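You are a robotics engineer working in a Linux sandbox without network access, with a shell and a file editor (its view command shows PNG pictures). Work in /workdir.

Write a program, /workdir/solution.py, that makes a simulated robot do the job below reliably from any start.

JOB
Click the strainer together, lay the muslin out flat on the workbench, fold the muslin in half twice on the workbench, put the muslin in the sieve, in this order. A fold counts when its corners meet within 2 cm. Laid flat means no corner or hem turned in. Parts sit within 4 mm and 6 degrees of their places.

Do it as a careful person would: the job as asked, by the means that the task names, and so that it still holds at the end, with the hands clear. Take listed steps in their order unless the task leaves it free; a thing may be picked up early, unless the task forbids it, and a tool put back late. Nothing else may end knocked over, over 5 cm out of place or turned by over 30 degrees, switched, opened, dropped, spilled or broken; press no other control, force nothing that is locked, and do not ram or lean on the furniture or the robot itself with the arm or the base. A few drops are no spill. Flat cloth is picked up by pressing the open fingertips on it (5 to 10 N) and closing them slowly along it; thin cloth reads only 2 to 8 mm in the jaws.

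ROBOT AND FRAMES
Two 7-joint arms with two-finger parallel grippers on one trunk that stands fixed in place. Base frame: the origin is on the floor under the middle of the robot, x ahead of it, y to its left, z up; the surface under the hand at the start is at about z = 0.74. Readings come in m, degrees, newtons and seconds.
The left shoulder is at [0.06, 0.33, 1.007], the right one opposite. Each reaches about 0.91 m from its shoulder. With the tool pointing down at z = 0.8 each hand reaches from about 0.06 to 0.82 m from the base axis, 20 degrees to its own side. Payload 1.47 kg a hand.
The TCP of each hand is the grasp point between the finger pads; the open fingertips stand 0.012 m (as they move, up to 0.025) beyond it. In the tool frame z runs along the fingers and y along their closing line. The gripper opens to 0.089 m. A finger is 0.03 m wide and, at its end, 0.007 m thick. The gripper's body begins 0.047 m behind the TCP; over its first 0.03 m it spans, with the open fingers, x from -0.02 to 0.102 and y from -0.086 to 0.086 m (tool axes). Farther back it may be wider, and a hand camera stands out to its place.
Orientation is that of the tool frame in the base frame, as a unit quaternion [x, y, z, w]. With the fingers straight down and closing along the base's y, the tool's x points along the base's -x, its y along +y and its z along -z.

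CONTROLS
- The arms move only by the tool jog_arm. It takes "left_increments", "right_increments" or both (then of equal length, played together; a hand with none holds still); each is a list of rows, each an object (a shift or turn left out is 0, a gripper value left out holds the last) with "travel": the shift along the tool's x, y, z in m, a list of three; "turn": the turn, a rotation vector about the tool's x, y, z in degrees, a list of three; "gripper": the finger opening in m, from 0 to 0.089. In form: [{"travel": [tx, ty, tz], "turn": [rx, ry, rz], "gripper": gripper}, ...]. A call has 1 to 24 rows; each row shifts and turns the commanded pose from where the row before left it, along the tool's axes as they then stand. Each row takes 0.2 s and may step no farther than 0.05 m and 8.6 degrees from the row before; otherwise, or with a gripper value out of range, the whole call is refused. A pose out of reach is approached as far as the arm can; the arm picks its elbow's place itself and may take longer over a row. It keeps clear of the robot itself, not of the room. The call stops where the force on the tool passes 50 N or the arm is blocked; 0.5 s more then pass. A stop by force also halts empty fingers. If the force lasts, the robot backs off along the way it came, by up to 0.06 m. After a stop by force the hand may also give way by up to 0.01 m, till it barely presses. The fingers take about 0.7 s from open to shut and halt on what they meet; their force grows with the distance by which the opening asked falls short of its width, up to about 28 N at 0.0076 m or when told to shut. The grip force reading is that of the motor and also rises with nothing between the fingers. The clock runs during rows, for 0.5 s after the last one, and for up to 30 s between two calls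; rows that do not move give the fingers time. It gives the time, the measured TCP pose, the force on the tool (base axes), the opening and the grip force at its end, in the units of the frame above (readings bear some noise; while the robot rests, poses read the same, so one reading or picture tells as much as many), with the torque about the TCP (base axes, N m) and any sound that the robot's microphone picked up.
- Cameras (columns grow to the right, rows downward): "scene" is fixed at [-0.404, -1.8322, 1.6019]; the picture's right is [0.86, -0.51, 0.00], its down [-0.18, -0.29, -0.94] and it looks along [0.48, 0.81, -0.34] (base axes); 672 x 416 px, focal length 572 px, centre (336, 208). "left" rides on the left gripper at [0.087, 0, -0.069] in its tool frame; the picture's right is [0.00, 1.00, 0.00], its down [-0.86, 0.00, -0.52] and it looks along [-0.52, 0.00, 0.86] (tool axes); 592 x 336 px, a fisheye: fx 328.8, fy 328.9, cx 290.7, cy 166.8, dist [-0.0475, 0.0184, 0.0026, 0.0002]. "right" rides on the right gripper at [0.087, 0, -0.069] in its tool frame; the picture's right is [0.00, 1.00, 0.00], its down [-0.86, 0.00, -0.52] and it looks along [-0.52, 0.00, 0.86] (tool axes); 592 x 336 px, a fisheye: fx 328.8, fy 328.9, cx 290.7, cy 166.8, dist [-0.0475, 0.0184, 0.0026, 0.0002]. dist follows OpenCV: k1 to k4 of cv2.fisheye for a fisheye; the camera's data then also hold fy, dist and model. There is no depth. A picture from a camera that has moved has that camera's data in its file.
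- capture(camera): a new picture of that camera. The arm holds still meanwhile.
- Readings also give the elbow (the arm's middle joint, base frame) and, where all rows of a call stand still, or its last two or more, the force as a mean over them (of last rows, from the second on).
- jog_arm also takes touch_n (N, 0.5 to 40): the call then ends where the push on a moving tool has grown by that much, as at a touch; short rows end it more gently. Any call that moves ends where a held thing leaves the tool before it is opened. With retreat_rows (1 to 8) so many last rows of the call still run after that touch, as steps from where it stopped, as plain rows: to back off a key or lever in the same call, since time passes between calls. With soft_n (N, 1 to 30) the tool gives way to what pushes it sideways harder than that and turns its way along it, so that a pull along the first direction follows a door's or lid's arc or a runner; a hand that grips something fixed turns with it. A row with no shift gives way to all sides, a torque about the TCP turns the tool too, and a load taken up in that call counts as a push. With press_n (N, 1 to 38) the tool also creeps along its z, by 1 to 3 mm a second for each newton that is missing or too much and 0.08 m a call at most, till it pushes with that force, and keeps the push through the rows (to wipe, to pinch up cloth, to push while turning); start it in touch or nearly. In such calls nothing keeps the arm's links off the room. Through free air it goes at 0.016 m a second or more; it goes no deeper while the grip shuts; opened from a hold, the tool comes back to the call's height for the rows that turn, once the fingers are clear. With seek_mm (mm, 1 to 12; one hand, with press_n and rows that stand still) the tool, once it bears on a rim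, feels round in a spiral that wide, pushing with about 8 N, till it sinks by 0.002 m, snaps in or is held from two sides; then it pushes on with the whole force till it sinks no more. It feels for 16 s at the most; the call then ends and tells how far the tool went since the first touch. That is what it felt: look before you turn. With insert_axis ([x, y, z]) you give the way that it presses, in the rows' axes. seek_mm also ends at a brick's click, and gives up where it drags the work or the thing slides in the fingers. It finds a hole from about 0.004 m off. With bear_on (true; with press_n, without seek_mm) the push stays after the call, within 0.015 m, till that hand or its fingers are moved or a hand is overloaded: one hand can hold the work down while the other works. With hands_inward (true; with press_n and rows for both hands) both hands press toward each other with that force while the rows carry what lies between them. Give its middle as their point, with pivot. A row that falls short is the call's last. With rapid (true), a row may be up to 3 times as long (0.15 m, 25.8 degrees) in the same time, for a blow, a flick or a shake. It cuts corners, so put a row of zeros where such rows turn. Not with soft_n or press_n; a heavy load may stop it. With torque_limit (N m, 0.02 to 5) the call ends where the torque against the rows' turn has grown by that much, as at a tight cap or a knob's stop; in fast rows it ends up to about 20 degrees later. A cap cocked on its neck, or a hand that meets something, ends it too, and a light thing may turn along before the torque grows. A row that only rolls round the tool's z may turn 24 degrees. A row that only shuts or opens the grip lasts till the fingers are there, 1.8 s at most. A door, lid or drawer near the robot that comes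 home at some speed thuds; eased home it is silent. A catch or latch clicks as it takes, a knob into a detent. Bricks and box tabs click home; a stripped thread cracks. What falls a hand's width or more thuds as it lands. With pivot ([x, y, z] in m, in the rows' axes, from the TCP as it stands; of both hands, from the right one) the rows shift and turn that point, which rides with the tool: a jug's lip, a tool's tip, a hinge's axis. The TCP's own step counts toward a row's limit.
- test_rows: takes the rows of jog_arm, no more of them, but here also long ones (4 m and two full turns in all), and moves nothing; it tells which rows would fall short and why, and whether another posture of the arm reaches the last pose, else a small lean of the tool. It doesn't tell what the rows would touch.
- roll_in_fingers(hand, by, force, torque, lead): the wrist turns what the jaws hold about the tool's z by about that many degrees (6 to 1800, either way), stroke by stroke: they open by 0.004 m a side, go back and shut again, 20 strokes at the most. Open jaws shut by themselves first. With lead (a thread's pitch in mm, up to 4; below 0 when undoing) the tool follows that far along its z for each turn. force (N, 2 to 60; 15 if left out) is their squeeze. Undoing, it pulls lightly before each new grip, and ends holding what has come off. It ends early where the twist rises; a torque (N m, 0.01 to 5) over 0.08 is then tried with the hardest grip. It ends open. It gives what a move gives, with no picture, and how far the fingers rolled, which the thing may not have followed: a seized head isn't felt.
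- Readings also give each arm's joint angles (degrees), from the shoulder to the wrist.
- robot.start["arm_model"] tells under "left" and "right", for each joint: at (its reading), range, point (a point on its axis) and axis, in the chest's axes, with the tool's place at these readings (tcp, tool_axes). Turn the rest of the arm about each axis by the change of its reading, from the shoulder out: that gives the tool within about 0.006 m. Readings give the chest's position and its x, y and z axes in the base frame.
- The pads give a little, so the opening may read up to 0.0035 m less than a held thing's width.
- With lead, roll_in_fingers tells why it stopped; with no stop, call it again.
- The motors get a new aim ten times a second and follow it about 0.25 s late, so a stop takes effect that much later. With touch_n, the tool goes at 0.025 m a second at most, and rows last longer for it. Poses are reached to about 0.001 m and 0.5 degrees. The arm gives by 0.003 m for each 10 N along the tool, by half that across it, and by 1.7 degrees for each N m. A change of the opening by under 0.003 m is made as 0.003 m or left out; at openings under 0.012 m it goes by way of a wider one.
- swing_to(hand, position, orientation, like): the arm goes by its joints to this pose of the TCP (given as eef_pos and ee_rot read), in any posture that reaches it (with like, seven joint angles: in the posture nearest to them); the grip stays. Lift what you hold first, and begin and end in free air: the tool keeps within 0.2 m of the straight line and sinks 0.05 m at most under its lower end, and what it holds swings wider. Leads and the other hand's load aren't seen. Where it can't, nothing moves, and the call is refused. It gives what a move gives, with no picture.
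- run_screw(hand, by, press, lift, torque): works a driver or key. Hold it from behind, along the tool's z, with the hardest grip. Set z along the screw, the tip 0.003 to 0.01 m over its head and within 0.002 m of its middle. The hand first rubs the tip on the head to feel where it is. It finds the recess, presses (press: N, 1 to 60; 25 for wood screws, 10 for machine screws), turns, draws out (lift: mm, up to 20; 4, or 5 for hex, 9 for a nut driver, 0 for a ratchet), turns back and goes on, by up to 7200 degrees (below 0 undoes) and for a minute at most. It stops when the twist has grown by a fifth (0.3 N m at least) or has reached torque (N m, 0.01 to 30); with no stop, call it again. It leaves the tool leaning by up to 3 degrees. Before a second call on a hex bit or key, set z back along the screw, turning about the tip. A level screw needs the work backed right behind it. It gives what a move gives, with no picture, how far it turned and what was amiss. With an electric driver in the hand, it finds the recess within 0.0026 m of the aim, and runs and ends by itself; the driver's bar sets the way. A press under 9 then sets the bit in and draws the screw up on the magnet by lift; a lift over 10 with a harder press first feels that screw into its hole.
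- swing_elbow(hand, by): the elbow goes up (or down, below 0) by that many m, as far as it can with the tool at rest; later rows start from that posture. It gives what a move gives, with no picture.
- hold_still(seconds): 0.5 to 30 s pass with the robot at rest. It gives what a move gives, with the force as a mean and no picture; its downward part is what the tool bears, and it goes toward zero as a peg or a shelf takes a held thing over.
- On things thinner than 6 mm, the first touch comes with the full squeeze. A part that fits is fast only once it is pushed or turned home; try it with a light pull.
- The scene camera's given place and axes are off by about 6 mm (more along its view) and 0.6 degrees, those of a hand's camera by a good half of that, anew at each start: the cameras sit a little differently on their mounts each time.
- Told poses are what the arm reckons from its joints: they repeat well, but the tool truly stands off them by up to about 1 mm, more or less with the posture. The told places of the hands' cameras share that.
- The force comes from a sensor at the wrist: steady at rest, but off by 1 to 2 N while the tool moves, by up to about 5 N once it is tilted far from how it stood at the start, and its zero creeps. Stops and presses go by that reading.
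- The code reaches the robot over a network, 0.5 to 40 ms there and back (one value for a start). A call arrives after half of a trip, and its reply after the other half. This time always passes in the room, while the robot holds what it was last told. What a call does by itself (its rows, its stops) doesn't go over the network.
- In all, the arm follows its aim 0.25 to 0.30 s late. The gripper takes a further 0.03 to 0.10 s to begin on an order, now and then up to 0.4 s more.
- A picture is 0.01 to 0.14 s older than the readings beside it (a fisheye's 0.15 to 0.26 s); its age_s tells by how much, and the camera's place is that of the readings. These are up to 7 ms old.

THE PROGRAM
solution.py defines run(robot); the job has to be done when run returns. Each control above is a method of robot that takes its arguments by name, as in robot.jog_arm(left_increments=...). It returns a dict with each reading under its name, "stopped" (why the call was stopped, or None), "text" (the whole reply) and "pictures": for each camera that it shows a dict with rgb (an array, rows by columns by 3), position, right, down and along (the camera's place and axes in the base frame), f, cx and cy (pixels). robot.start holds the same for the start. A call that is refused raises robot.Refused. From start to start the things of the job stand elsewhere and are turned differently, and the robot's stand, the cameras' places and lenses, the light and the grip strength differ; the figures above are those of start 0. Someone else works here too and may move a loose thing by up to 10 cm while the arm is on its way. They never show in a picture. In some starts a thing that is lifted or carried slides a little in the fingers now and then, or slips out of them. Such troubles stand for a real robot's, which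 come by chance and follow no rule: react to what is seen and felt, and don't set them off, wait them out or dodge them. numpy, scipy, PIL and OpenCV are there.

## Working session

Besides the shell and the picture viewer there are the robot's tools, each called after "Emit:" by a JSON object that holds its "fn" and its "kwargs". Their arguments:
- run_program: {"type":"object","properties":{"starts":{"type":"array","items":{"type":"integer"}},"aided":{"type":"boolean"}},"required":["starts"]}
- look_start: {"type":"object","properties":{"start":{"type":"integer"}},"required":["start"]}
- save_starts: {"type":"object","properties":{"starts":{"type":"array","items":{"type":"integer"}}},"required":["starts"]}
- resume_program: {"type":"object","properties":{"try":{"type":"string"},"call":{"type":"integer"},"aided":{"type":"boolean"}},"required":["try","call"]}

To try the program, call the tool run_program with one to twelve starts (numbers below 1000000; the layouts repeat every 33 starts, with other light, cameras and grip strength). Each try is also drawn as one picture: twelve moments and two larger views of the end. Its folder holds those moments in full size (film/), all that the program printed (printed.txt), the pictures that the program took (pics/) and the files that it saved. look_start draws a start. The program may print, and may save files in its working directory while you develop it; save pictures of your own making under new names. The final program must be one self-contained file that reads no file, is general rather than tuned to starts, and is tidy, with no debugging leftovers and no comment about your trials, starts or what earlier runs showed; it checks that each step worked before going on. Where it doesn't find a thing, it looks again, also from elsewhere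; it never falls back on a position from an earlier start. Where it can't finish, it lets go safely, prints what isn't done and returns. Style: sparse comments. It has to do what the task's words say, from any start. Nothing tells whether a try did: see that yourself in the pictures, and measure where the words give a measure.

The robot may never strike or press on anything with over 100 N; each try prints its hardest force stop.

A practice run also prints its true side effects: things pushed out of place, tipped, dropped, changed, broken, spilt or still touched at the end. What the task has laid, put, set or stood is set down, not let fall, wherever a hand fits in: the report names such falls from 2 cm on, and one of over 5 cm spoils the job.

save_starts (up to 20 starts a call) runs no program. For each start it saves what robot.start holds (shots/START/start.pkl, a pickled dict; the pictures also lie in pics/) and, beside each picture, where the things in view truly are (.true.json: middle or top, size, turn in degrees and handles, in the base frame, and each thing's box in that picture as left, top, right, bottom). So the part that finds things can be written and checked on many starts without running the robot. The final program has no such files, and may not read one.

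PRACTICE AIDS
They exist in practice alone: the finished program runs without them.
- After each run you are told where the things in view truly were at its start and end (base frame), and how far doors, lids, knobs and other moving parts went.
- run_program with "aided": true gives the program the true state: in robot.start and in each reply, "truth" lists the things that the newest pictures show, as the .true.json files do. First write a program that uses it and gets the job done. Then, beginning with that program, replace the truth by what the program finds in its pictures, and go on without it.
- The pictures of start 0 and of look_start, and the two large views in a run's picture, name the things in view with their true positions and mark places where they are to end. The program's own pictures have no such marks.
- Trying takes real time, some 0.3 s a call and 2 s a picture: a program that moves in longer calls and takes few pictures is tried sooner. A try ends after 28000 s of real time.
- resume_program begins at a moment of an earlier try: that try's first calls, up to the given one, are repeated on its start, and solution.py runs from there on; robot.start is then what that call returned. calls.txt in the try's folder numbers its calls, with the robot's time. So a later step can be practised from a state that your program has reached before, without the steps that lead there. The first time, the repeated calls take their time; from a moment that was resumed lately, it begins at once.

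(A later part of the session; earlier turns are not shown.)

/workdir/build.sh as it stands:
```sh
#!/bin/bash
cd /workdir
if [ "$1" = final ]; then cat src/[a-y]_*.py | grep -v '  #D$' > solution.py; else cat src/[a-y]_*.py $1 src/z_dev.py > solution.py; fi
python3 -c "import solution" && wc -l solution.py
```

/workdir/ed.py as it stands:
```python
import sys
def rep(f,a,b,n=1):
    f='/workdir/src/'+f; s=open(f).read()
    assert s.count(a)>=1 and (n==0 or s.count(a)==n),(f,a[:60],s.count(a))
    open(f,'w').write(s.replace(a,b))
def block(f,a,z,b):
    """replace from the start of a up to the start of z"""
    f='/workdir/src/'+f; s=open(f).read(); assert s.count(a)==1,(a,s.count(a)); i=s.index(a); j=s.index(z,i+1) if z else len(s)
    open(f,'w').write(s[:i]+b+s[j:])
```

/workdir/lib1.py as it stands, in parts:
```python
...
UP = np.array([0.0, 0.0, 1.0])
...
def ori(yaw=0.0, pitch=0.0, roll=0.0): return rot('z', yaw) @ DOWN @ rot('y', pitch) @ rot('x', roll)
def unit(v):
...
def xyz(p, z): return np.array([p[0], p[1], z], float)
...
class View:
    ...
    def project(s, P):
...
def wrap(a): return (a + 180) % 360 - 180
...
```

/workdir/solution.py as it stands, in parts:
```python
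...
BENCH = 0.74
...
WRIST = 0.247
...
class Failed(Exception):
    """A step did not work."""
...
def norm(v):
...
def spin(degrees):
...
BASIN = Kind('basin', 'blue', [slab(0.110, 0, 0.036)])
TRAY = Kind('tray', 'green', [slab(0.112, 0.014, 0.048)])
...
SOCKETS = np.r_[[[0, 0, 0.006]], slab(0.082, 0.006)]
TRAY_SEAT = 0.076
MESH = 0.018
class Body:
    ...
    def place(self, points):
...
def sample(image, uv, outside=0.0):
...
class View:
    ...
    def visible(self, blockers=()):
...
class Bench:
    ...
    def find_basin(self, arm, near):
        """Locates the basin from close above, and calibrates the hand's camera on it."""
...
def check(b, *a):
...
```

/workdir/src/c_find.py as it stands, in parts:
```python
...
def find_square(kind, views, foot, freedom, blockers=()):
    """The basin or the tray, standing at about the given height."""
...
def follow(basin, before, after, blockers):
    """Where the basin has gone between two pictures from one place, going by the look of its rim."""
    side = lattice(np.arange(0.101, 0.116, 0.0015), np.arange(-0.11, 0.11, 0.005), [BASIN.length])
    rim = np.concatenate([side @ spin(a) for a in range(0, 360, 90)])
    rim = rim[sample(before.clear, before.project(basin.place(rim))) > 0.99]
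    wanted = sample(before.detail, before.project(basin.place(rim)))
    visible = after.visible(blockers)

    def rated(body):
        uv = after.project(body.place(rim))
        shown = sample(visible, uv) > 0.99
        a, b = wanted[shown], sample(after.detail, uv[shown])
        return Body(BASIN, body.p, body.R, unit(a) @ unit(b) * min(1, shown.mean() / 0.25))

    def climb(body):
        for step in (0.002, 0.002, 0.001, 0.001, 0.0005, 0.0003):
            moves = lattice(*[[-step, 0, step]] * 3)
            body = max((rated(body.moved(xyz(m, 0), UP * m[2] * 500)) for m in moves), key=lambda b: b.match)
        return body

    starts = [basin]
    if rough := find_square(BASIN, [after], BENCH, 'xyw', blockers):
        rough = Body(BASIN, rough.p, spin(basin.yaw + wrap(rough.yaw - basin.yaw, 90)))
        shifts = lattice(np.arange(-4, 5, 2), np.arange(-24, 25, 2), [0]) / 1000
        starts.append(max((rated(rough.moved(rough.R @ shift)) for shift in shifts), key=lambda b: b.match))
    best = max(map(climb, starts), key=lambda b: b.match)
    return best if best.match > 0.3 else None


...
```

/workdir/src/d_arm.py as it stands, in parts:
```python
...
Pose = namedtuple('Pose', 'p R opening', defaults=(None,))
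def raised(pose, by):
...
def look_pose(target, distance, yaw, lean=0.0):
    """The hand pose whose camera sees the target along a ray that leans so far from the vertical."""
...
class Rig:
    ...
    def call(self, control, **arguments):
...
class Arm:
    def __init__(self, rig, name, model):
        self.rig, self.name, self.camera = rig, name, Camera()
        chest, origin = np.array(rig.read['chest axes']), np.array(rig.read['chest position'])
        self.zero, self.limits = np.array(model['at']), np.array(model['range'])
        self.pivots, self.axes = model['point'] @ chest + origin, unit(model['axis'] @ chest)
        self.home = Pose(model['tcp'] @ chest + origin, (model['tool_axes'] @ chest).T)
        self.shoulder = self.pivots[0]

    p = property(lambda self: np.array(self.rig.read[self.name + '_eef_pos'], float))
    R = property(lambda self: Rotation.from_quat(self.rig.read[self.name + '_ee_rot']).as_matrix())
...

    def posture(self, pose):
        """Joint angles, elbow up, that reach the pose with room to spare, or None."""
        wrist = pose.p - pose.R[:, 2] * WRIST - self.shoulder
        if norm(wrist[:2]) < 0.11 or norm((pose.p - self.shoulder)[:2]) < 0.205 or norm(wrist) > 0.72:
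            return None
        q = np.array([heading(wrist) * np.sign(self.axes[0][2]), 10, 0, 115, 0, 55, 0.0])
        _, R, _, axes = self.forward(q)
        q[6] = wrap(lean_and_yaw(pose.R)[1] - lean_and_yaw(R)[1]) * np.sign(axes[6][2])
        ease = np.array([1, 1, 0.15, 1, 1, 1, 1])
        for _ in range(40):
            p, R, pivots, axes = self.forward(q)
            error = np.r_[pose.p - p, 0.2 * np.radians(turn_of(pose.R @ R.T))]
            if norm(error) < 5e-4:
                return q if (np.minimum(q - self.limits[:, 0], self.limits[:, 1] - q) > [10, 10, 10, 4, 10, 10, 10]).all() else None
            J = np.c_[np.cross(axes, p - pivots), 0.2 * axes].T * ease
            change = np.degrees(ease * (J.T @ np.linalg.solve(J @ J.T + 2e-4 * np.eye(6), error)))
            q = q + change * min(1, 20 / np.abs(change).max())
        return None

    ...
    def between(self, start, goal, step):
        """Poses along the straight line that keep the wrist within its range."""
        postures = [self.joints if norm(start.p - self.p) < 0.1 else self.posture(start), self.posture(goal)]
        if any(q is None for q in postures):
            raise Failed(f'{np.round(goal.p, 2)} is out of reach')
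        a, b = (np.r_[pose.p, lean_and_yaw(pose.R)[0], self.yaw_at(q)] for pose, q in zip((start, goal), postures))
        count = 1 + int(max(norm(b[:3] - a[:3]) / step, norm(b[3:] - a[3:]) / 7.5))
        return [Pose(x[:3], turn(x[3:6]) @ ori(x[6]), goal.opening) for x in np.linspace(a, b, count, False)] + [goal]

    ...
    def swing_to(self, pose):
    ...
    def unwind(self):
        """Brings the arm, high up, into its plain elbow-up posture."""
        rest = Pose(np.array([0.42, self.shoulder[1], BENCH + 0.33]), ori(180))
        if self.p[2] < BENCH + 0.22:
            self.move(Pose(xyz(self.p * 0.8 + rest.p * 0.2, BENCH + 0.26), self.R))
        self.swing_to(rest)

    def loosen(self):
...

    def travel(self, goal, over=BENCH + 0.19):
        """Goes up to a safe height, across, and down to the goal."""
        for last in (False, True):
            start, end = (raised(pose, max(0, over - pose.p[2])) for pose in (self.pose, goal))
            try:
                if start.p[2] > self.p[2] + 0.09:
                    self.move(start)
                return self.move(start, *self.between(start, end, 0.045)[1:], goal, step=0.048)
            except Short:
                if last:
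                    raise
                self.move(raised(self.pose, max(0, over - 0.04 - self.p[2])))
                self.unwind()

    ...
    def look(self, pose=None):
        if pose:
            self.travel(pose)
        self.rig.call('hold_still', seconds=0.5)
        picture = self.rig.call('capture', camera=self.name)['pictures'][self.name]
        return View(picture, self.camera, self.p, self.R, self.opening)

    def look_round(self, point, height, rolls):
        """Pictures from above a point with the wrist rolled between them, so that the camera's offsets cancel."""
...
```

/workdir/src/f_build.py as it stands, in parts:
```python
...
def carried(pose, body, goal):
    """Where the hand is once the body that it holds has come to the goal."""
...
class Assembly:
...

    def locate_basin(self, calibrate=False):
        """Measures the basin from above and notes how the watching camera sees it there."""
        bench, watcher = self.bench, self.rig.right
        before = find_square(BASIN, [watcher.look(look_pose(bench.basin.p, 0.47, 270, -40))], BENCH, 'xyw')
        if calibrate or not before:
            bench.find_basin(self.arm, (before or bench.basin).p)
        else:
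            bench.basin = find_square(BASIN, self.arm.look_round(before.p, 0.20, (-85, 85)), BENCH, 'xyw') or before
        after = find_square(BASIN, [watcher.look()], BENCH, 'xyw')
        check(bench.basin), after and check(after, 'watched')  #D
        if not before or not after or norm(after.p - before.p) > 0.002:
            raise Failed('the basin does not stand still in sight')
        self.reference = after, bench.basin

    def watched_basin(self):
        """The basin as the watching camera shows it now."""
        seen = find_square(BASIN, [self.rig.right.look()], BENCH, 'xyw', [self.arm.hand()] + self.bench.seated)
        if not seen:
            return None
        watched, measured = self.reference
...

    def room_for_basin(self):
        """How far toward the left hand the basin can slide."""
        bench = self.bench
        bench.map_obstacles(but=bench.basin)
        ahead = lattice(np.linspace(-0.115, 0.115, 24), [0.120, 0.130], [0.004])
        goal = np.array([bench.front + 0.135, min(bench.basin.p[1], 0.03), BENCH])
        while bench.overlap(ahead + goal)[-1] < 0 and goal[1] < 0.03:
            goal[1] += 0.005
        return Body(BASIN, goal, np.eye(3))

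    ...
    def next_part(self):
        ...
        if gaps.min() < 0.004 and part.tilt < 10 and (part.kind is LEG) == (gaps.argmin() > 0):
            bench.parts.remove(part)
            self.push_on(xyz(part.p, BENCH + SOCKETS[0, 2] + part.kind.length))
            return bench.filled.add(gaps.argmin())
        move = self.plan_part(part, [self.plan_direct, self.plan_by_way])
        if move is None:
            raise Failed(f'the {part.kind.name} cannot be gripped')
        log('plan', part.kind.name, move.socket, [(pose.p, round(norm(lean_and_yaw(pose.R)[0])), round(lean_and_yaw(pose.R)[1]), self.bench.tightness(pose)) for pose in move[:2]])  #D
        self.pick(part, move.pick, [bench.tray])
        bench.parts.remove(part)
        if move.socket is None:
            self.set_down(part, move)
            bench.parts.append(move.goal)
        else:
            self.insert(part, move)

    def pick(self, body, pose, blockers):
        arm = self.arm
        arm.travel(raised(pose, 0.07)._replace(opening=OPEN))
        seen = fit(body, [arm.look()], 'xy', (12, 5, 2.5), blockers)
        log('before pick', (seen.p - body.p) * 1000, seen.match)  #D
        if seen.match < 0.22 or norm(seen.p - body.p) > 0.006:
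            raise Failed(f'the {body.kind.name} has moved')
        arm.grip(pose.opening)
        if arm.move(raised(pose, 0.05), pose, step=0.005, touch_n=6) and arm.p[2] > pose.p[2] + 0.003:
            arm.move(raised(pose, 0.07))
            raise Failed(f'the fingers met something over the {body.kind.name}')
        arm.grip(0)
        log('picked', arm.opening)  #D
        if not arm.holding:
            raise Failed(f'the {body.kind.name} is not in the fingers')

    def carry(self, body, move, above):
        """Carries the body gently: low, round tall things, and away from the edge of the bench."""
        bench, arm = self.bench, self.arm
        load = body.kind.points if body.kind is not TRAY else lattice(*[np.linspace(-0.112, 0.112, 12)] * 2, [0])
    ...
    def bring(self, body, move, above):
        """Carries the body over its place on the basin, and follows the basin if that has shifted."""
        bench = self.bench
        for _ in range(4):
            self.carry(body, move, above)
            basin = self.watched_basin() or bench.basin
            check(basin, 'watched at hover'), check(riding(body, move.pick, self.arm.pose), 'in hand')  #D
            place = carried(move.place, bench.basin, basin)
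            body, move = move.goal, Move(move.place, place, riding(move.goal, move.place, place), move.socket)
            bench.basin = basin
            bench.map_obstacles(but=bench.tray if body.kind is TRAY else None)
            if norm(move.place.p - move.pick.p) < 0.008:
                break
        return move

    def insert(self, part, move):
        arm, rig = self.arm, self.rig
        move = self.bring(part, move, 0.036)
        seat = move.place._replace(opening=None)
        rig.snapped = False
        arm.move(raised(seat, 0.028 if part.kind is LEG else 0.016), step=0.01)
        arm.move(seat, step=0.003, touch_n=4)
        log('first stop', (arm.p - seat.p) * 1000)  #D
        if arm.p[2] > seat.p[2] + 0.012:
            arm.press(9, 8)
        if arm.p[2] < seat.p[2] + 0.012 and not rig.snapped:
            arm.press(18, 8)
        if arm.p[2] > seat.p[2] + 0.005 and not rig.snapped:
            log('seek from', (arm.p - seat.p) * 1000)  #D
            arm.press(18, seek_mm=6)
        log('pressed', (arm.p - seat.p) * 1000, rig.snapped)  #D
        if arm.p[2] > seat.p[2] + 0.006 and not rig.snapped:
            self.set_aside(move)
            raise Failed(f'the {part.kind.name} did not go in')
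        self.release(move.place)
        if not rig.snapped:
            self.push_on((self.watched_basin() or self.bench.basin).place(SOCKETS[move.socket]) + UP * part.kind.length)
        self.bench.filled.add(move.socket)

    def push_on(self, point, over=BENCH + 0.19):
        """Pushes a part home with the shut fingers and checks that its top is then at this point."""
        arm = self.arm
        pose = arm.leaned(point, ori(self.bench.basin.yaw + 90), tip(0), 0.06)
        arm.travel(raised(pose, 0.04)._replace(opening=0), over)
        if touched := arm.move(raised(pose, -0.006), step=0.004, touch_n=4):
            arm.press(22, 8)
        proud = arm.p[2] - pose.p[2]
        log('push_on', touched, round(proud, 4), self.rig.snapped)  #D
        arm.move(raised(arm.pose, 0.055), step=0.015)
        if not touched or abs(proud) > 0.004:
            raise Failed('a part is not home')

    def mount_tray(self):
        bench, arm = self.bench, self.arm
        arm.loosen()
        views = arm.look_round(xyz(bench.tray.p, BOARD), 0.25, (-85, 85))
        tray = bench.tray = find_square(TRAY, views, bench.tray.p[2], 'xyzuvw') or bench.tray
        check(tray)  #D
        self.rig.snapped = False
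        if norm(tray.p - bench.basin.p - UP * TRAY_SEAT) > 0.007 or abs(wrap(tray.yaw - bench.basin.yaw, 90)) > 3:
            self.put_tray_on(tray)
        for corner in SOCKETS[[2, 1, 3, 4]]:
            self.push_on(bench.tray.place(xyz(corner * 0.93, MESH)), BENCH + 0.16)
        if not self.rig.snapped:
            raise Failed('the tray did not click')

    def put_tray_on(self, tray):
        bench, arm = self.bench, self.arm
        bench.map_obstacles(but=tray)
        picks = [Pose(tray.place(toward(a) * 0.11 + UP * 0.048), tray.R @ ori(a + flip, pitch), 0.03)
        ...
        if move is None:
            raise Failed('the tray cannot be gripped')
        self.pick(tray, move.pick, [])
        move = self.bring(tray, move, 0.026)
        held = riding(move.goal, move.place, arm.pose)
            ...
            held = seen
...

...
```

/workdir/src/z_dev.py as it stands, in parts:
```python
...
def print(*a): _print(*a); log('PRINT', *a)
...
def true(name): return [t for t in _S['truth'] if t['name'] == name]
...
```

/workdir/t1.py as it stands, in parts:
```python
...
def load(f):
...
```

```bash
cd /workdir && python3 - <<'E'
from ed import *
rep('c_find.py','''    visible = after.visible(blockers)

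    def rated(body):
        uv = after.project(body.place(rim))
        shown = sample(visible, uv) > 0.99
        a, b = wanted[shown], sample(after.detail, uv[shown])
        return Body(BASIN, body.p, body.R, unit(a) @ unit(b) * min(1, shown.mean() / 0.25))
''','''
    def rated(body):
        return Body(BASIN, body.p, body.R, unit(wanted) @ unit(sample(after.detail, after.project(body.place(rim)))))
''')
rep('c_find.py','''    rim = rim[sample(before.clear, before.project(basin.place(rim))) > 0.99]
''','')
rep('c_find.py','''best if best.match > 0.3 else None''','''best if best.match > 0.25 else None''')
block('f_build.py','    def locate_basin(','    def room_for_basin(','''    def locate_basin(self, calibrate=False):
        """Measures the basin from above and notes how the watching camera sees it there."""
        bench = self.bench
        before = self.rig.right.look(look_pose(bench.basin.p, 0.47, 270, -40))
        near = (find_square(BASIN, [before], BENCH, 'xyw') or bench.basin).p
        basin = not calibrate and find_square(BASIN, self.arm.look_round(near, 0.20, (-85, 85)), BENCH, 'xyw')
        if basin:
            bench.basin = basin
        else:
            bench.find_basin(self.arm, near)
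        self.reference = bench.basin, before
        check(bench.basin)  #D
        if norm(self.watched_basin().p - bench.basin.p) > 0.002:
            raise Failed('the basin does not stand still')

    def watched_basin(self):
        return follow(*self.reference, self.rig.right.look(), self.bench.seated) or self.bench.basin

''')
rep('f_build.py','basin = self.watched_basin() or bench.basin','basin = self.watched_basin()')
rep('f_build.py','''            self.push_on((self.watched_basin() or self.bench.basin).place(SOCKETS[move.socket]) + UP * part.kind.length)
''','''            self.push_on(self.watched_basin().place(SOCKETS[move.socket]) + UP * part.kind.length)
        if not rig.snapped:
            raise Failed(f'the {part.kind.name} did not click')
''')
rep('f_build.py','''        self.pick(part, move.pick, [bench.tray])''','''        move = self.pick(part, move, [bench.tray])''')
rep('f_build.py','''    def pick(self, body, pose, blockers):
        arm = self.arm
''','''    def pick(self, body, move, blockers):
        """Grips the body; gives the move as it is with the hold that was got."""
        arm, pose = self.arm, move.pick
''')
rep('f_build.py','''arm.p[2] > pose.p[2] + 0.003:
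            arm.move(raised(pose, 0.07))''','''arm.p[2] > pose.p[2] + 0.005:
            arm.move(raised(pose, 0.07))''')
rep('f_build.py','''            raise Failed(f'the {body.kind.name} is not in the fingers')

    def carry''','''            raise Failed(f'the {body.kind.name} is not in the fingers')
        pose = raised(pose, arm.p[2] - pose.p[2])
        return move._replace(pick=pose, place=carried(pose, body, move.goal))

    def carry''')
block('f_build.py','    def mount_tray(','    def put_tray_on(','''    def mount_tray(self):
        """The tray slips over the pegs of the legs; it is on when it stands square over the basin at its height."""
        bench, arm = self.bench, self.arm
        for _ in range(3):
            arm.loosen()
            views = arm.look_round(bench.tray.p, 0.24, (-85, 85))
            tray = bench.tray = find_square(TRAY, views, bench.tray.p[2], 'xyzuvw') or bench.tray
            bench.basin = self.watched_basin()
            seat = Body(TRAY, bench.basin.p + UP * TRAY_SEAT, spin(tray.yaw - wrap(tray.yaw - bench.basin.yaw, 90)))
            check(tray), check(bench.basin)  #D
            if tray.match and norm(tray.place(SOCKETS) - seat.place(SOCKETS)).max() < 0.008:
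                return self.push_on(seat.p + UP * MESH)
            self.put_tray_on(tray)
        raise Failed('the tray is not on the legs')

''')
rep('f_build.py','''        self.pick(tray, move.pick, [])
        move = self.bring(tray, move, 0.026)''','''        move = self.bring(tray, self.pick(tray, move, []), 0.026)''')
rep('f_build.py','def push_on(self, point, over=BENCH + 0.19):','def push_on(self, point):')
rep('f_build.py','arm.travel(raised(pose, 0.04)._replace(opening=0), over)','arm.travel(raised(pose, 0.04)._replace(opening=0))')
rep('d_arm.py','''    def posture(self, pose):
        """Joint angles, elbow up, that reach the pose with room to spare, or None."""
        wrist = pose.p - pose.R[:, 2] * WRIST - self.shoulder
        if norm(wrist[:2]) < 0.11 or norm((pose.p - self.shoulder)[:2]) < 0.205 or norm(wrist) > 0.72:
''','''    def posture(self, pose, spare=1.0):
        """Joint angles, elbow up, that reach the pose with room to spare, or None."""
        wrist = pose.p - pose.R[:, 2] * WRIST - self.shoulder
        if norm(wrist[:2]) < 0.11 * spare or norm((pose.p - self.shoulder)[:2]) < 0.205 or norm(wrist) > 0.73 - 0.01 * spare:
''')
rep('d_arm.py','''                return q if (np.minimum(q - self.limits[:, 0], self.limits[:, 1] - q) > [10, 10, 10, 4, 10, 10, 10]).all() else None''',
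'''                room = np.minimum(q - self.limits[:, 0], self.limits[:, 1] - q)
                return q if (room > np.array([10, 10, 10, 4, 10, 10, 10]) * spare).all() else None''')
rep('d_arm.py','''else self.posture(start), self.posture(goal)]''','''else self.posture(start, 0), self.posture(goal, 0)]''')
rep('d_arm.py','''        self.shoulder = self.pivots[0]
''','''        self.shoulder = self.pivots[0]
        self.rest = Pose(np.array([0.42, self.shoulder[1], BENCH + 0.33]), ori(180))
''')
rep('d_arm.py','''        rest = Pose(np.array([0.42, self.shoulder[1], BENCH + 0.33]), ori(180))
        if self.p[2] < BENCH + 0.22:
            self.move(Pose(xyz(self.p * 0.8 + rest.p * 0.2, BENCH + 0.26), self.R))
        self.swing_to(rest)''','''        if self.p[2] < BENCH + 0.22:
            self.move(Pose(xyz(self.p * 0.8 + self.rest.p * 0.2, BENCH + 0.26), self.R))
        self.swing_to(self.rest)''')
rep('d_arm.py','''    def travel(self, goal, over=BENCH + 0.19):''','''    def within_reach(self, pose):
        """The pose, drawn in as far as the arm needs."""
        inward = xyz(self.rest.p, min(pose.p[2], self.rest.p[2])) - pose.p
        return next(filter(self.reaches, (pose._replace(p=pose.p + inward * t) for t in np.linspace(0, 1, 16))), pose)

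    def travel(self, goal, over=BENCH + 0.19):''')
rep('d_arm.py','''            self.travel(pose)
        self.rig.call('hold_still\'''','''            self.travel(self.within_reach(pose))
        self.rig.call('hold_still\'''')
E
./build.sh; cat lib1.py; for r in 009 010 012 023 026; do echo "== $r"; sed -n '/^def run(robot)/,$p' runs/${r}_start7/solution.py; done
```

```text
1400 solution.py
import time, pickle
import numpy as np
import cv2
from scipy.optimize import least_squares
from scipy.spatial.transform import Rotation as Rot

DOWN = np.diag([-1.0, 1.0, -1.0])
UP = np.array([0.0, 0.0, 1.0])
HANDS = ('left', 'right')
np.set_printoptions(precision=4, suppress=True, linewidth=200)

def log(*a):
    with open('log.txt','a') as f: print(*a, file=f)

def rot(axis, deg): return Rot.from_euler(axis, deg, degrees=True).as_matrix()
def about(axis, deg): return Rot.from_rotvec(unit(axis) * deg, degrees=True).as_matrix()
def ori(yaw=0.0, pitch=0.0, roll=0.0): return rot('z', yaw) @ DOWN @ rot('y', pitch) @ rot('x', roll)
def unit(v):
    v = np.asarray(v, float); return v / max(np.linalg.norm(v), 1e-12)
def xyz(p, z): return np.array([p[0], p[1], z], float)
def tip(w): return -0.030 + np.sqrt(0.055 ** 2 - (0.0355 - (0.089 - w) / 2) ** 2)

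class View:
    def __init__(s, pic):
        s.rgb = np.asarray(pic['rgb'])
        s.p = np.array(pic['position'], float)
        s.R = np.array([pic['right'], pic['down'], pic['along']], float).T
        s.f = np.array([pic['f'], pic.get('fy', pic['f'])]); s.c = np.array([pic['cx'], pic['cy']])
        s.k = np.array(pic['dist']) if pic.get('model') == 'fisheye' else None
    def project(s, P):
        q = (np.asarray(P, float) - s.p) @ s.R
        if s.k is None: return q[..., :2] / q[..., 2:] * s.f + s.c
        r = np.maximum(np.hypot(q[..., 0], q[..., 1]), 1e-9)
        t = np.arctan2(r, q[..., 2]); t2 = t * t
        d = t * (1 + t2 * (s.k[0] + t2 * (s.k[1] + t2 * (s.k[2] + t2 * s.k[3]))))
        return q[..., :2] * (d / r)[..., None] * s.f + s.c
    def rays(s, uv):
        m = (np.asarray(uv, float) - s.c) / s.f
        d = np.maximum(np.linalg.norm(m, axis=-1), 1e-9)
        t = d.copy()
        if s.k is None: t = np.arctan(d)
        else:
            for _ in range(6):
                t2 = t * t
                t = d / (1 + t2 * (s.k[0] + t2 * (s.k[1] + t2 * (s.k[2] + t2 * s.k[3]))))
        return np.concatenate([m * (np.sin(t) / d)[..., None], np.cos(t)[..., None]], -1) @ s.R.T
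    def on_plane(s, uv, z):
        r = s.rays(uv)
        return s.p + r * ((z - s.p[2]) / r[..., 2:])
    def ortho(s, centre, half, z=0.74, res=0.001):
        n = int(2 * half / res)
        a = half - (np.arange(n) + 0.5) * res
        X, Y = np.meshgrid(centre[0] + a, centre[1] + a, indexing='ij')
        uv = s.project(np.dstack([X, Y, np.full_like(X, z)])).astype(np.float32)
        return cv2.remap(s.rgb, uv[..., 0], uv[..., 1], cv2.INTER_LINEAR)

class Chain:
    def __init__(s, model, origin, axes):
        s.at = np.array(model['at']); s.lim = np.array(model['range'])
        A = np.array(axes).T
        s.pts = np.array(model['point']) @ A.T + origin
        s.axes = np.array(model['axis']) @ A.T
        s.axes /= np.linalg.norm(s.axes, axis=1)[:, None]
        s.tcp = A @ model['tcp'] + origin
        s.R0 = A @ np.array(model['tool_axes']).T
    def fk(s, q):
        R, t = np.eye(3), np.zeros(3)
        pts, axes = [], []
        turns = Rot.from_rotvec(s.axes * np.radians(q - s.at)[:, None]).as_matrix()
        for p, a, T in zip(s.pts, s.axes, turns):
            pts.append(R @ p + t); axes.append(R @ a)
            t = t + R @ (p - T @ p); R = R @ T
        return R @ s.tcp + t, R @ s.R0, np.array(pts), np.array(axes)
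    def ik(s, p, R, q):
        q = np.array(q, float)
        for _ in range(80):
            p1, R1, pts, axes = s.fk(q)
            e = np.r_[p - p1, 0.2 * Rot.from_matrix(R @ R1.T).as_rotvec()]
            if np.linalg.norm(e) < 3e-4: return q
            J = np.c_[np.cross(axes, p1 - pts), 0.2 * axes].T
            w = np.array([1, 1, 0.15, 1, 1, 1, 1])
            J = J * w
            dq = np.degrees(w * (J.T @ np.linalg.solve(J @ J.T + 2e-4 * np.eye(6), e)))
            q = q + dq * min(1, 20 / np.abs(dq).max())
            q[6] = (q[6] + 180) % 360 - 180
            q[:6] = np.clip(q[:6], s.lim[:6, 0] + 3, s.lim[:6, 1] - 3)
        return None
    def posture(s, p, R):
        az = np.degrees(np.arctan2(p[1] - s.pts[0][1], p[0] - s.pts[0][0]))
        q = np.array([az * np.sign(s.axes[0][2]), 10, 0, 115, 0, 55, 0.0])
        q[6] = min(range(-165, 180, 30), key=lambda a: -np.trace(R.T @ s.fk(np.r_[q[:6], a])[1]))
        return s.ik(p, R, q)

class Bot:
    def __init__(s, robot):
        s.r = robot; s.s = dict(robot.start); s.n = 0; s.t0 = time.time()
        if 'left_eef_pos' not in s.s: s.s.update(robot.hold_still(seconds=0.5))
        model = robot.start.get('arm_model') or MODEL
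        s.chain = {h: Chain(model[h], np.array(s.s['chest position']), s.s['chest axes']) for h in HANDS}
        s.truth = robot.start.get('truth')
    def pos(s, h): return np.array(s.s[h + '_eef_pos'], float)
    def rot(s, h): return Rot.from_quat(s.s[h + '_ee_rot']).as_matrix()
    def force(s, h): return np.array(s.s[h + '_contact_force'])
    def take(s, r):
        s.s.update(r)
        if r.get('truth'): s.truth = r['truth']
        extra = [l for l in r['text'].split('\n') if not l.startswith(('time', 'left_', 'right_', 'chest', 'right joints', 'left joints', 'truth', 'taken'))]
        if extra or r['stopped']: log('   !!', extra)
        return r
    def rows(s, h, poses):
        p, R = s.pos(h), s.rot(h); out = []
        for pose in poses:
            row = {'travel': (R.T @ (pose[0] - p)).tolist(), 'turn': Rot.from_matrix(R.T @ pose[1]).as_rotvec(degrees=True).tolist()}
            if len(pose) > 2 and pose[2] is not None: row['gripper'] = float(pose[2])
            out.append(row); p, R = pose[:2]
        return out
    def play(s, paths, **k):
        n = len(next(iter(paths.values())))
        rows = {h: s.rows(h, ps) for h, ps in paths.items()}
        for i in range(0, n, 24):
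            s.take(s.r.jog_arm(**{h + '_increments': r[i:i + 24] for h, r in rows.items()}, **k))
            if s.s['stopped']: break
        for h, ps in paths.items():
            log('  ', h, 'at', s.pos(h), 'err', np.round((s.pos(h) - ps[-1][0]) * 1000, 1), np.round(Rot.from_matrix(ps[-1][1].T @ s.rot(h)).as_rotvec(degrees=True), 1), np.round(s.s[h + '_joint angles']).astype(int), 'F', s.s[h+'_contact_force'], 'g', s.s[h+'_opening'], s.s[h+'_grip_force'], 't', s.s['time'], 'wall %.0f' % (time.time() - s.t0))
        return s.s
    def go(s, ways, step=0.04, ang=7.5, **k):
        """ways: hand -> list of (p, R or None, g or None)"""
        cur = {h: (s.pos(h), s.rot(h)) for h in ways}; paths = {h: [] for h in ways}
        for i in range(len(next(iter(ways.values())))):
            seg = {}; n = 1
            for h, w in ways.items():
                w = list(w[i]) + [None, None]
                p = cur[h][0] if w[0] is None else np.array(w[0], float); R = cur[h][1] if w[1] is None else w[1]
                rv = Rot.from_matrix(cur[h][1].T @ R).as_rotvec(degrees=True)
                n = int(max(n, np.ceil(np.linalg.norm(p - cur[h][0]) / step), np.ceil(np.linalg.norm(rv) / ang)))
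                seg[h] = (p, R, rv, w[2])
            for h, (p, R, rv, g) in seg.items():
                for j in range(1, n + 1):
                    paths[h].append((cur[h][0] + (p - cur[h][0]) * j / n, cur[h][1] @ Rot.from_rotvec(rv * j / n, degrees=True).as_matrix(), g))
                cur[h] = (p, R)
        return s.play(paths, **k)
    def move(s, h, p, R=None, g=None, **k): return s.go({h: [(p, R, g)]}, **k)
    def swing(s, h, p, R):
        q = s.chain[h].posture(np.array(p, float), R)
        k = {} if q is None else {'like': q.tolist()}
        s.take(s.r.swing_to(hand=h, position=[float(a) for a in p], orientation=Rot.from_matrix(R).as_quat().tolist(), **k))
        log('  ', h, 'swing', s.pos(h), 'err', np.round((s.pos(h) - p) * 1000, 1), None if q is None else np.round(q), np.round(s.s[h + '_joint angles']), 't', s.s['time'])
    def grip(s, h, g): return s.move(h, None, None, g)
    def cap(s, c, name=None):
        r = s.take(s.r.capture(camera=c))
        p = r['pictures'][c]
        s.n += 1
        pickle.dump((p, {k: v for k, v in s.s.items() if k != 'pictures'}), open('cap_%03d_%s.pkl' % (s.n, name or c), 'wb'))
        return View(p)
    def thing(s, name): return [t for t in s.truth if t['name'] == name]
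    def cloth(s):
        m = s.thing('muslin')
        if not m: print('no muslin in truth'); return None
        m = m[0]; c = np.array(m['own_corners'])
        a = ('CLOTH', s.s['time'], (c*1000).round().astype(int).tolist(), {k: v for k, v in m.items() if k not in ('name', 'box', 'corners', 'centre', 'own_corners')}, 'sides', (np.linalg.norm(c - np.roll(c, -1, 0), axis=1)*1000).round().astype(int), s.s['left_opening'], s.s['right_opening']); print(*a); log(*a)
        return c

MODEL = {'left': {'at': [122.15, -31.5, -97.94, 101.9, -32.36, 75.69, -148.24], 'range': [[-175.0, 175.0], [-116.0, 118.0], [-175.0, 175.0], [-3.0, 181.0], [-175.0, 175.0], [-95.0, 178.0], [-175.0, 175.0]], 'point': [[0.06, 0.33, 0.0], [0.06, 0.33, 0.0], [0.1415, 0.4596, 0.2498], [0.1888, 0.4372, 0.246], [0.5066, 0.2894, 0.2251], [0.5066, 0.2894, 0.2251], [0.5714, 0.2495, 0.1282]], 'axis': [[0.0, 0.0, -1.0], [0.8467, -0.5321, 0.0], [-0.278, -0.4424, -0.8527], [0.3325, 0.7885, -0.5175], [-0.8245, 0.5094, 0.2464], [0.5259, 0.8505, 0.0016], [-0.0015, -0.0009, 1.0]], 'slides': [False, False, False, False, False, False, False], 'tcp': [0.5717, 0.2497, -0.0216], 'tool_axes': [[-1.0, -0.0004, -0.0015], [-0.0004, 1.0, 0.0009], [0.0015, 0.0009, -1.0]]}, 'right': {'at': [82.83, -23.05, -51.71, 124.88, -18.96, 70.91, -140.16], 'range': [[-175.0, 175.0], [-116.0, 118.0], [-175.0, 175.0], [-3.0, 181.0], [-175.0, 175.0], [-95.0, 178.0], [-175.0, 175.0]], 'point': [[0.06, -0.33, 0.0], [0.06, -0.33, 0.0], [0.0457, -0.4438, 0.2696], [0.0903, -0.4193, 0.2823], [0.3732, -0.2157, 0.2395], [0.3732, -0.2157, 0.2395], [0.4315, -0.167, 0.1425]], 'axis': [[0.0, 0.0, 1.0], [-0.9922, 0.1249, 0.0], [-0.0489, -0.3884, 0.9202], [-0.5246, 0.794, 0.3073], [0.7252, 0.6058, -0.3272], [-0.6411, 0.7675, 0.0002], [-0.0003, 0.0,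 -1.0]], 'slides': [False, False, False, False, False, False, False], 'tcp': [0.4315, -0.167, -0.0073], 'tool_axes': [[-1.0, -0.0005, 0.0003], [-0.0005, 1.0, 0.0001], [-0.0003, 0.0, -1.0]]}}

CAM = np.array([0.087, 0.0, -0.069])
def look_pose(target, dist, yaw, lean=0.0, aim=25.0):
    """tool pose whose camera sees target at `aim` degrees from tool z, the ray leaning `lean` from the vertical"""
    R = ori(yaw, aim - lean)
    ray = R @ np.array([-np.sin(np.radians(aim)), 0, np.cos(np.radians(aim))])
    return np.array(target) - ray * dist - R @ CAM, R

def pinch(b, h, xy, R, w=0.04, n=7, pics=True):
    z = R[:, 2]
    b.go({h: [(xyz(xy, 0.74) - z * (tip(w) + 0.06), R, w), (xyz(xy, 0.74) - z * (tip(w) + 0.008), R, w)]})
    if pics: b.cap(h)
    b.move(h, xyz(xy, 0.74) - z * (tip(w) - 0.01), R, w, touch_n=3, step=0.002)
    P, R = b.pos(h), b.rot(h)
    b.play({h: [(P, R, w)] * 3 + [(P, R, g) for g in np.linspace(w, 0, 9)[1:]] + [(P, R, 0)] * 2}, press_n=n)
    if pics: b.cap(h); b.cloth()

def pinchN(b, spec, w, n=7, rows=12):
    at = lambda h, d: xyz(spec[h][0], 0.74 + d) - spec[h][1][:, 2] * tip(w)
    b.go({h: [(at(h, 0.04), spec[h][1], w), (at(h, 0.010), spec[h][1], w)] for h in spec})
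    for h in spec: b.move(h, at(h, -0.01), spec[h][1], w, touch_n=3, step=0.002)
    b.play({h: [(b.pos(h), b.rot(h), g) for g in [w] * 3 + list(np.linspace(w, 0, rows + 1)[1:]) + [0, 0]] for h in spec}, press_n=n)

def slide(b, h, xy, yaw, d, turn, n=3):
    w = 0.089; R = ori(yaw)
    b.move(h, xyz(xy, 0.84), R, w)
    b.move(h, xyz(xy, 0.74 + tip(w) + 0.012), R, w)
    b.move(h, xyz(xy, 0.74 + tip(w) - 0.01), R, w, touch_n=1.5, step=0.0015)
    P, R = b.pos(h), b.rot(h)
    k = int(max(np.linalg.norm(d) / 0.012, abs(turn) / 5, 3))
    b.play({h: [(P, R)] * 1 + [(P + xyz(d, 0) * f, rot('z', turn * f) @ R) for f in np.linspace(0, 1, k + 1)[1:]]}, press_n=n)
    b.move(h, b.pos(h) + UP * 0.10)
def az(v): return np.degrees(np.arctan2(v[1], v[0]))
def wrap(a): return (a + 180) % 360 - 180
def scoop(b, h, XE, Y, yaw=-90):
    sg = 1 if yaw == -90 else -1
    R = ori(yaw, 0, -33 * sg); W = 0.085
    def low(x, z, w): return (np.array([x, Y, z]) + sg * R[:, 1] * w / 2 - R[:, 2] * tip(w), R, w)
    b.go({h: [low(XE - 0.02, 0.82, W), low(XE - 0.036, 0.745, W), low(XE - 0.024, 0.725, W), low(XE - 0.004, 0.712, W)]}, step=0.02)
    b.play({h: [low(XE - 0.004, z, W) for z in np.linspace(0.712, 0.745, 7)] + [low(XE - 0.004, 0.745, g) for g in np.linspace(W, 0.0, 12)]})
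def tipat(x, y, z, roll, yaw=-90):
    R = ori(yaw, 0, roll if yaw == -90 else -roll); return (np.array([x, y, z]) - R[:, 2] * 0.0245, R, None)
== 009
def run(robot):
    b = Bot(robot)
    b.cap('right')
    c = b.cloth()
    b.move('right', [0.45, -0.2, 0.95], ori(-90))
    xy = c[3][:2] + np.array([0.018, -0.018])
    b.move('left', xyz(xy, 0.95), ori(60))
    b.move('left', xyz(xy, 0.9), ori(135))
    for w in (0.035, 0.045, 0.055):
        pinch(b, 'left', xy, ori(135), w)
        if b.s['left_opening'] > 0.001: break
        b.move('left', b.pos('left') + UP * 0.03)
    b.move('left', [0.42, 0.14, 0.80], step=0.02)
    b.cap('left'); c = b.cloth()
    xy = c[2][:2] + np.array([0.0, 0.02])
    pinch(b, 'right', xy, ori(-100), 0.035)
    b.go({'left': [([0.45, 0.13, 0.85], ori(135)), ([0.5, 0.13, 1.1], ori(135))], 'right': [([0.45, -0.11, 0.85], ori(-135)), ([0.5, -0.11, 1.1], ori(-135))]}, step=0.025)
    b.cap('scene'); b.cloth()
    for d in (0.01, 0.02, 0.025):
        b.go({'left': [([0.5, 0.13 + d, 1.1],)], 'right': [([0.5, -0.11 - d, 1.1],)]}, step=0.005)
        print(d, b.force('left'), b.force('right'))
    b.cap('scene'); b.cloth(); b.cap('left')
    L = about([0, 1, 0], -20)
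    b.go({'left': [([0.66, 0.15, 1.09], L @ ori(135))], 'right': [([0.66, -0.13, 1.09], L @ ori(-135))]}, step=0.015)
    b.cap('scene'); b.cloth()
    b.go({'left': [([0.64, 0.17, 1.03], L @ ori(135)), ([0.42, 0.17, 0.82], ori(135)), ([0.38, 0.17, 0.78], ori(135))], 'right': [([0.64, -0.11, 1.03], L @ ori(-135)), ([0.42, -0.11, 0.82], ori(-135)), ([0.38, -0.11, 0.78], ori(-135))]}, step=0.02)
    b.cap('scene'); b.cloth()
== 010
def run(robot):
    b = Bot(robot)
    b.go({'left': [([0.30, 0.15, 0.78],), ([0.30, 0.15, 0.770],)], 'right': [([0.30, -0.125, 0.78],), ([0.30, -0.125, 0.770],)]}, step=0.02)
    b.go({h: [(None, None, 0.045)] for h in HANDS})
    b.cap('right'); b.cloth()
    b.go({h: [(b.pos(h) + UP * 0.15, None, 0.045)] for h in HANDS})
    b.move('left', [0.35, 0.35, 1.0], ori(135), 0.089)
    b.move('right', *look_pose([0.46, 0.02, 0.74], 0.42, -90, 0), 0.089); b.cap('right'); b.cloth(); b.cap('scene')
== 012
def run(robot):
    b = Bot(robot)
    b.cap('right'); c = b.cloth()
    R = {'left': ori(90), 'right': ori(-90)}
    P = {'left': c[0][:2] + [-0.015, -0.015], 'right': c[1][:2] + [-0.015, 0.015]}
    b.move('right', xyz(P['right'], 0.85), R['right'])
    b.move('left', xyz(P['left'], 0.85), R['left'])
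    pinchN(b, {h: (P[h], R[h]) for h in HANDS}, 0.045)
    b.cap('left'); b.cap('right'); c = b.cloth()
    Q = {'left': c[3][:2] + [0.015, -0.015], 'right': c[2][:2] + [0.015, 0.015]}
    for f, z in ((0.1, 0.06), (0.3, 0.125), (0.5, 0.14), (0.7, 0.11), (0.9, 0.05)):
        b.go({h: [(xyz(P[h] + (Q[h] - P[h]) * f, 0.765 + z), R[h])] for h in HANDS}, step=0.02)
        b.cap('right'); c = b.cloth()
    Q = {'left': c[3][:2] + [0.015, -0.015], 'right': c[2][:2] + [0.015, 0.015]}
    b.go({h: [(xyz(Q[h], 0.775), R[h])] for h in HANDS}, step=0.015)
    b.cap('left'); b.cap('right'); c = b.cloth()
    b.go({h: [(None, None, 0.04)] for h in HANDS})
    b.cap('right'); c = b.cloth()
    b.go({h: [(b.pos(h) + UP * 0.08,)] for h in HANDS}, step=0.02)
    b.cap('left'); b.cap('right'); c = b.cloth()
== 023
def run(robot):
    b = Bot(robot)
    h = 'right'; XE = 0.24; Y = -0.008
    b.go({h: [tipat(0.505, Y, 0.765, 35), tipat(0.524, Y, 0.752, 35)]}, step=0.015)
    b.cap('left'); b.cloth()
    b.grip(h, 0.016)
    b.go({h: [(b.pos(h) + [0.03, 0, 0.01],), (b.pos(h) + [0.03, 0, 0.08],)]}, step=0.015)
    b.cap('left'); b.cap(h); c = b.cloth()
    xy = c[:, :2].mean(0) + [-0.012, 0.012]
    b.move(h, xyz(xy, 0.82), ori(-90), 0.0)
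    b.move(h, xyz(xy, 0.785))
    b.move(h, xyz(xy, 0.755), touch_n=5, step=0.002)
    b.play({h: [(b.pos(h), b.rot(h))] * 6}, press_n=10)
    b.move(h, xyz(xy, 0.85))
    b.cap('left'); b.cap(h); c = b.cloth()
== 026
def run(robot):
    b = Bot(robot)
    XE = 0.24
    h = 'right'
    b.swing('left', [0.35, 0.40, 1.0], ori(-90))
    mid = np.array([0.466, 0.002])
    slide(b, h, mid, -60, np.array([XE - OVER + HALF, 0.0]) - mid, TURN * 1.03)
    b.cap(h); c = b.cloth(); print(b.thing('muslin')[0]['centre'])
    p, R = look_pose([0.42, 0.15, 0.82], 0.45, 100 - 360, 55)
    b.swing(h, p, R)
    h = 'left'
    b.swing(h, [0.30, 0.08, 0.93], ori(-90, 0, -20))
    Y = c[:, 1].mean() + DY
    scoop(b, h, XE, Y)
    b.cap('right'); b.cap(h); b.cloth()
    L = 2 * HALF - 0.028; Z = 0.767; A = 4 + 45
    def T(d, z, roll):
        p, R, _ = tipat(d - HALF + 0.035, 0, z, roll)
        return (rot('z', A) @ p + [0.542, 0.324, 0], rot('z', A) @ R, None)
    for w in ([tipat(XE + 0.01, Y, 0.80, -45), tipat(XE + 0.06, Y, 0.74 + L + 0.02, -35)], [tipat(0.5, 0.1, 0.85 + L, -35), T(L, Z + L + 0.05, -35)],
              [T(L * 0.9, Z + L, -35), T(L * 0.6, Z + L * 0.65, -45)], [T(L * 0.2, Z + L * 0.3, -45), T(0, Z + 0.03, -33)]):
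        b.go({h: w}, step=0.02)
        b.cap('right'); b.cap(h); b.cloth()
    b.grip(h, 0.025)
    b.move(h, b.pos(h) - b.rot(h)[:, 2] * 0.08, step=0.015)
    b.cap('right'); b.cap(h); b.cloth()
```

```bash
cd /workdir && python3 - <<'E'
import json,glob,numpy as np
rows=[]
for s in range(33):
    T={}
    for f in glob.glob('shots/%d/pics/*.true.json'%s):
        for t in json.load(open(f))['things']: T[t['name']]=t
    w=T['workbench']; xe=w['top'][0]-w['size'][1]/2; yr=w['top'][1]-w['size'][0]/2
    def corners(t):
        a=np.radians(t['yaw']); R=np.array([[np.cos(a),-np.sin(a)],[np.sin(a),np.cos(a)]])
        return np.array(t['centre'][:2])+np.array([[1,1],[1,-1],[-1,-1],[-1,1]])*np.array(t['size'][:2])/2@R.T
    b=corners(T['strainer board']) if 'strainer board' in T else np.full((4,2),np.nan); l=corners(T['strainer leaflet']) if 'strainer leaflet' in T else np.full((4,2),np.nan)
    lf=l[np.argsort(l[:,0])[:2]]; lf=lf[np.argsort(lf[:,1])]
    rows.append((round(xe,2),round(yr,2),s,'board y %.2f'%b[:,1].min(),'gap %.2f'%(b[:,1].min()-yr),'leaf',(lf-[xe,yr]).round(2).tolist()))
for r in sorted(rows): print(*r)
E
```

```text
Traceback (most recent call last):
  File "<stdin>", line 7, in <module>
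KeyError: 'workbench'
```

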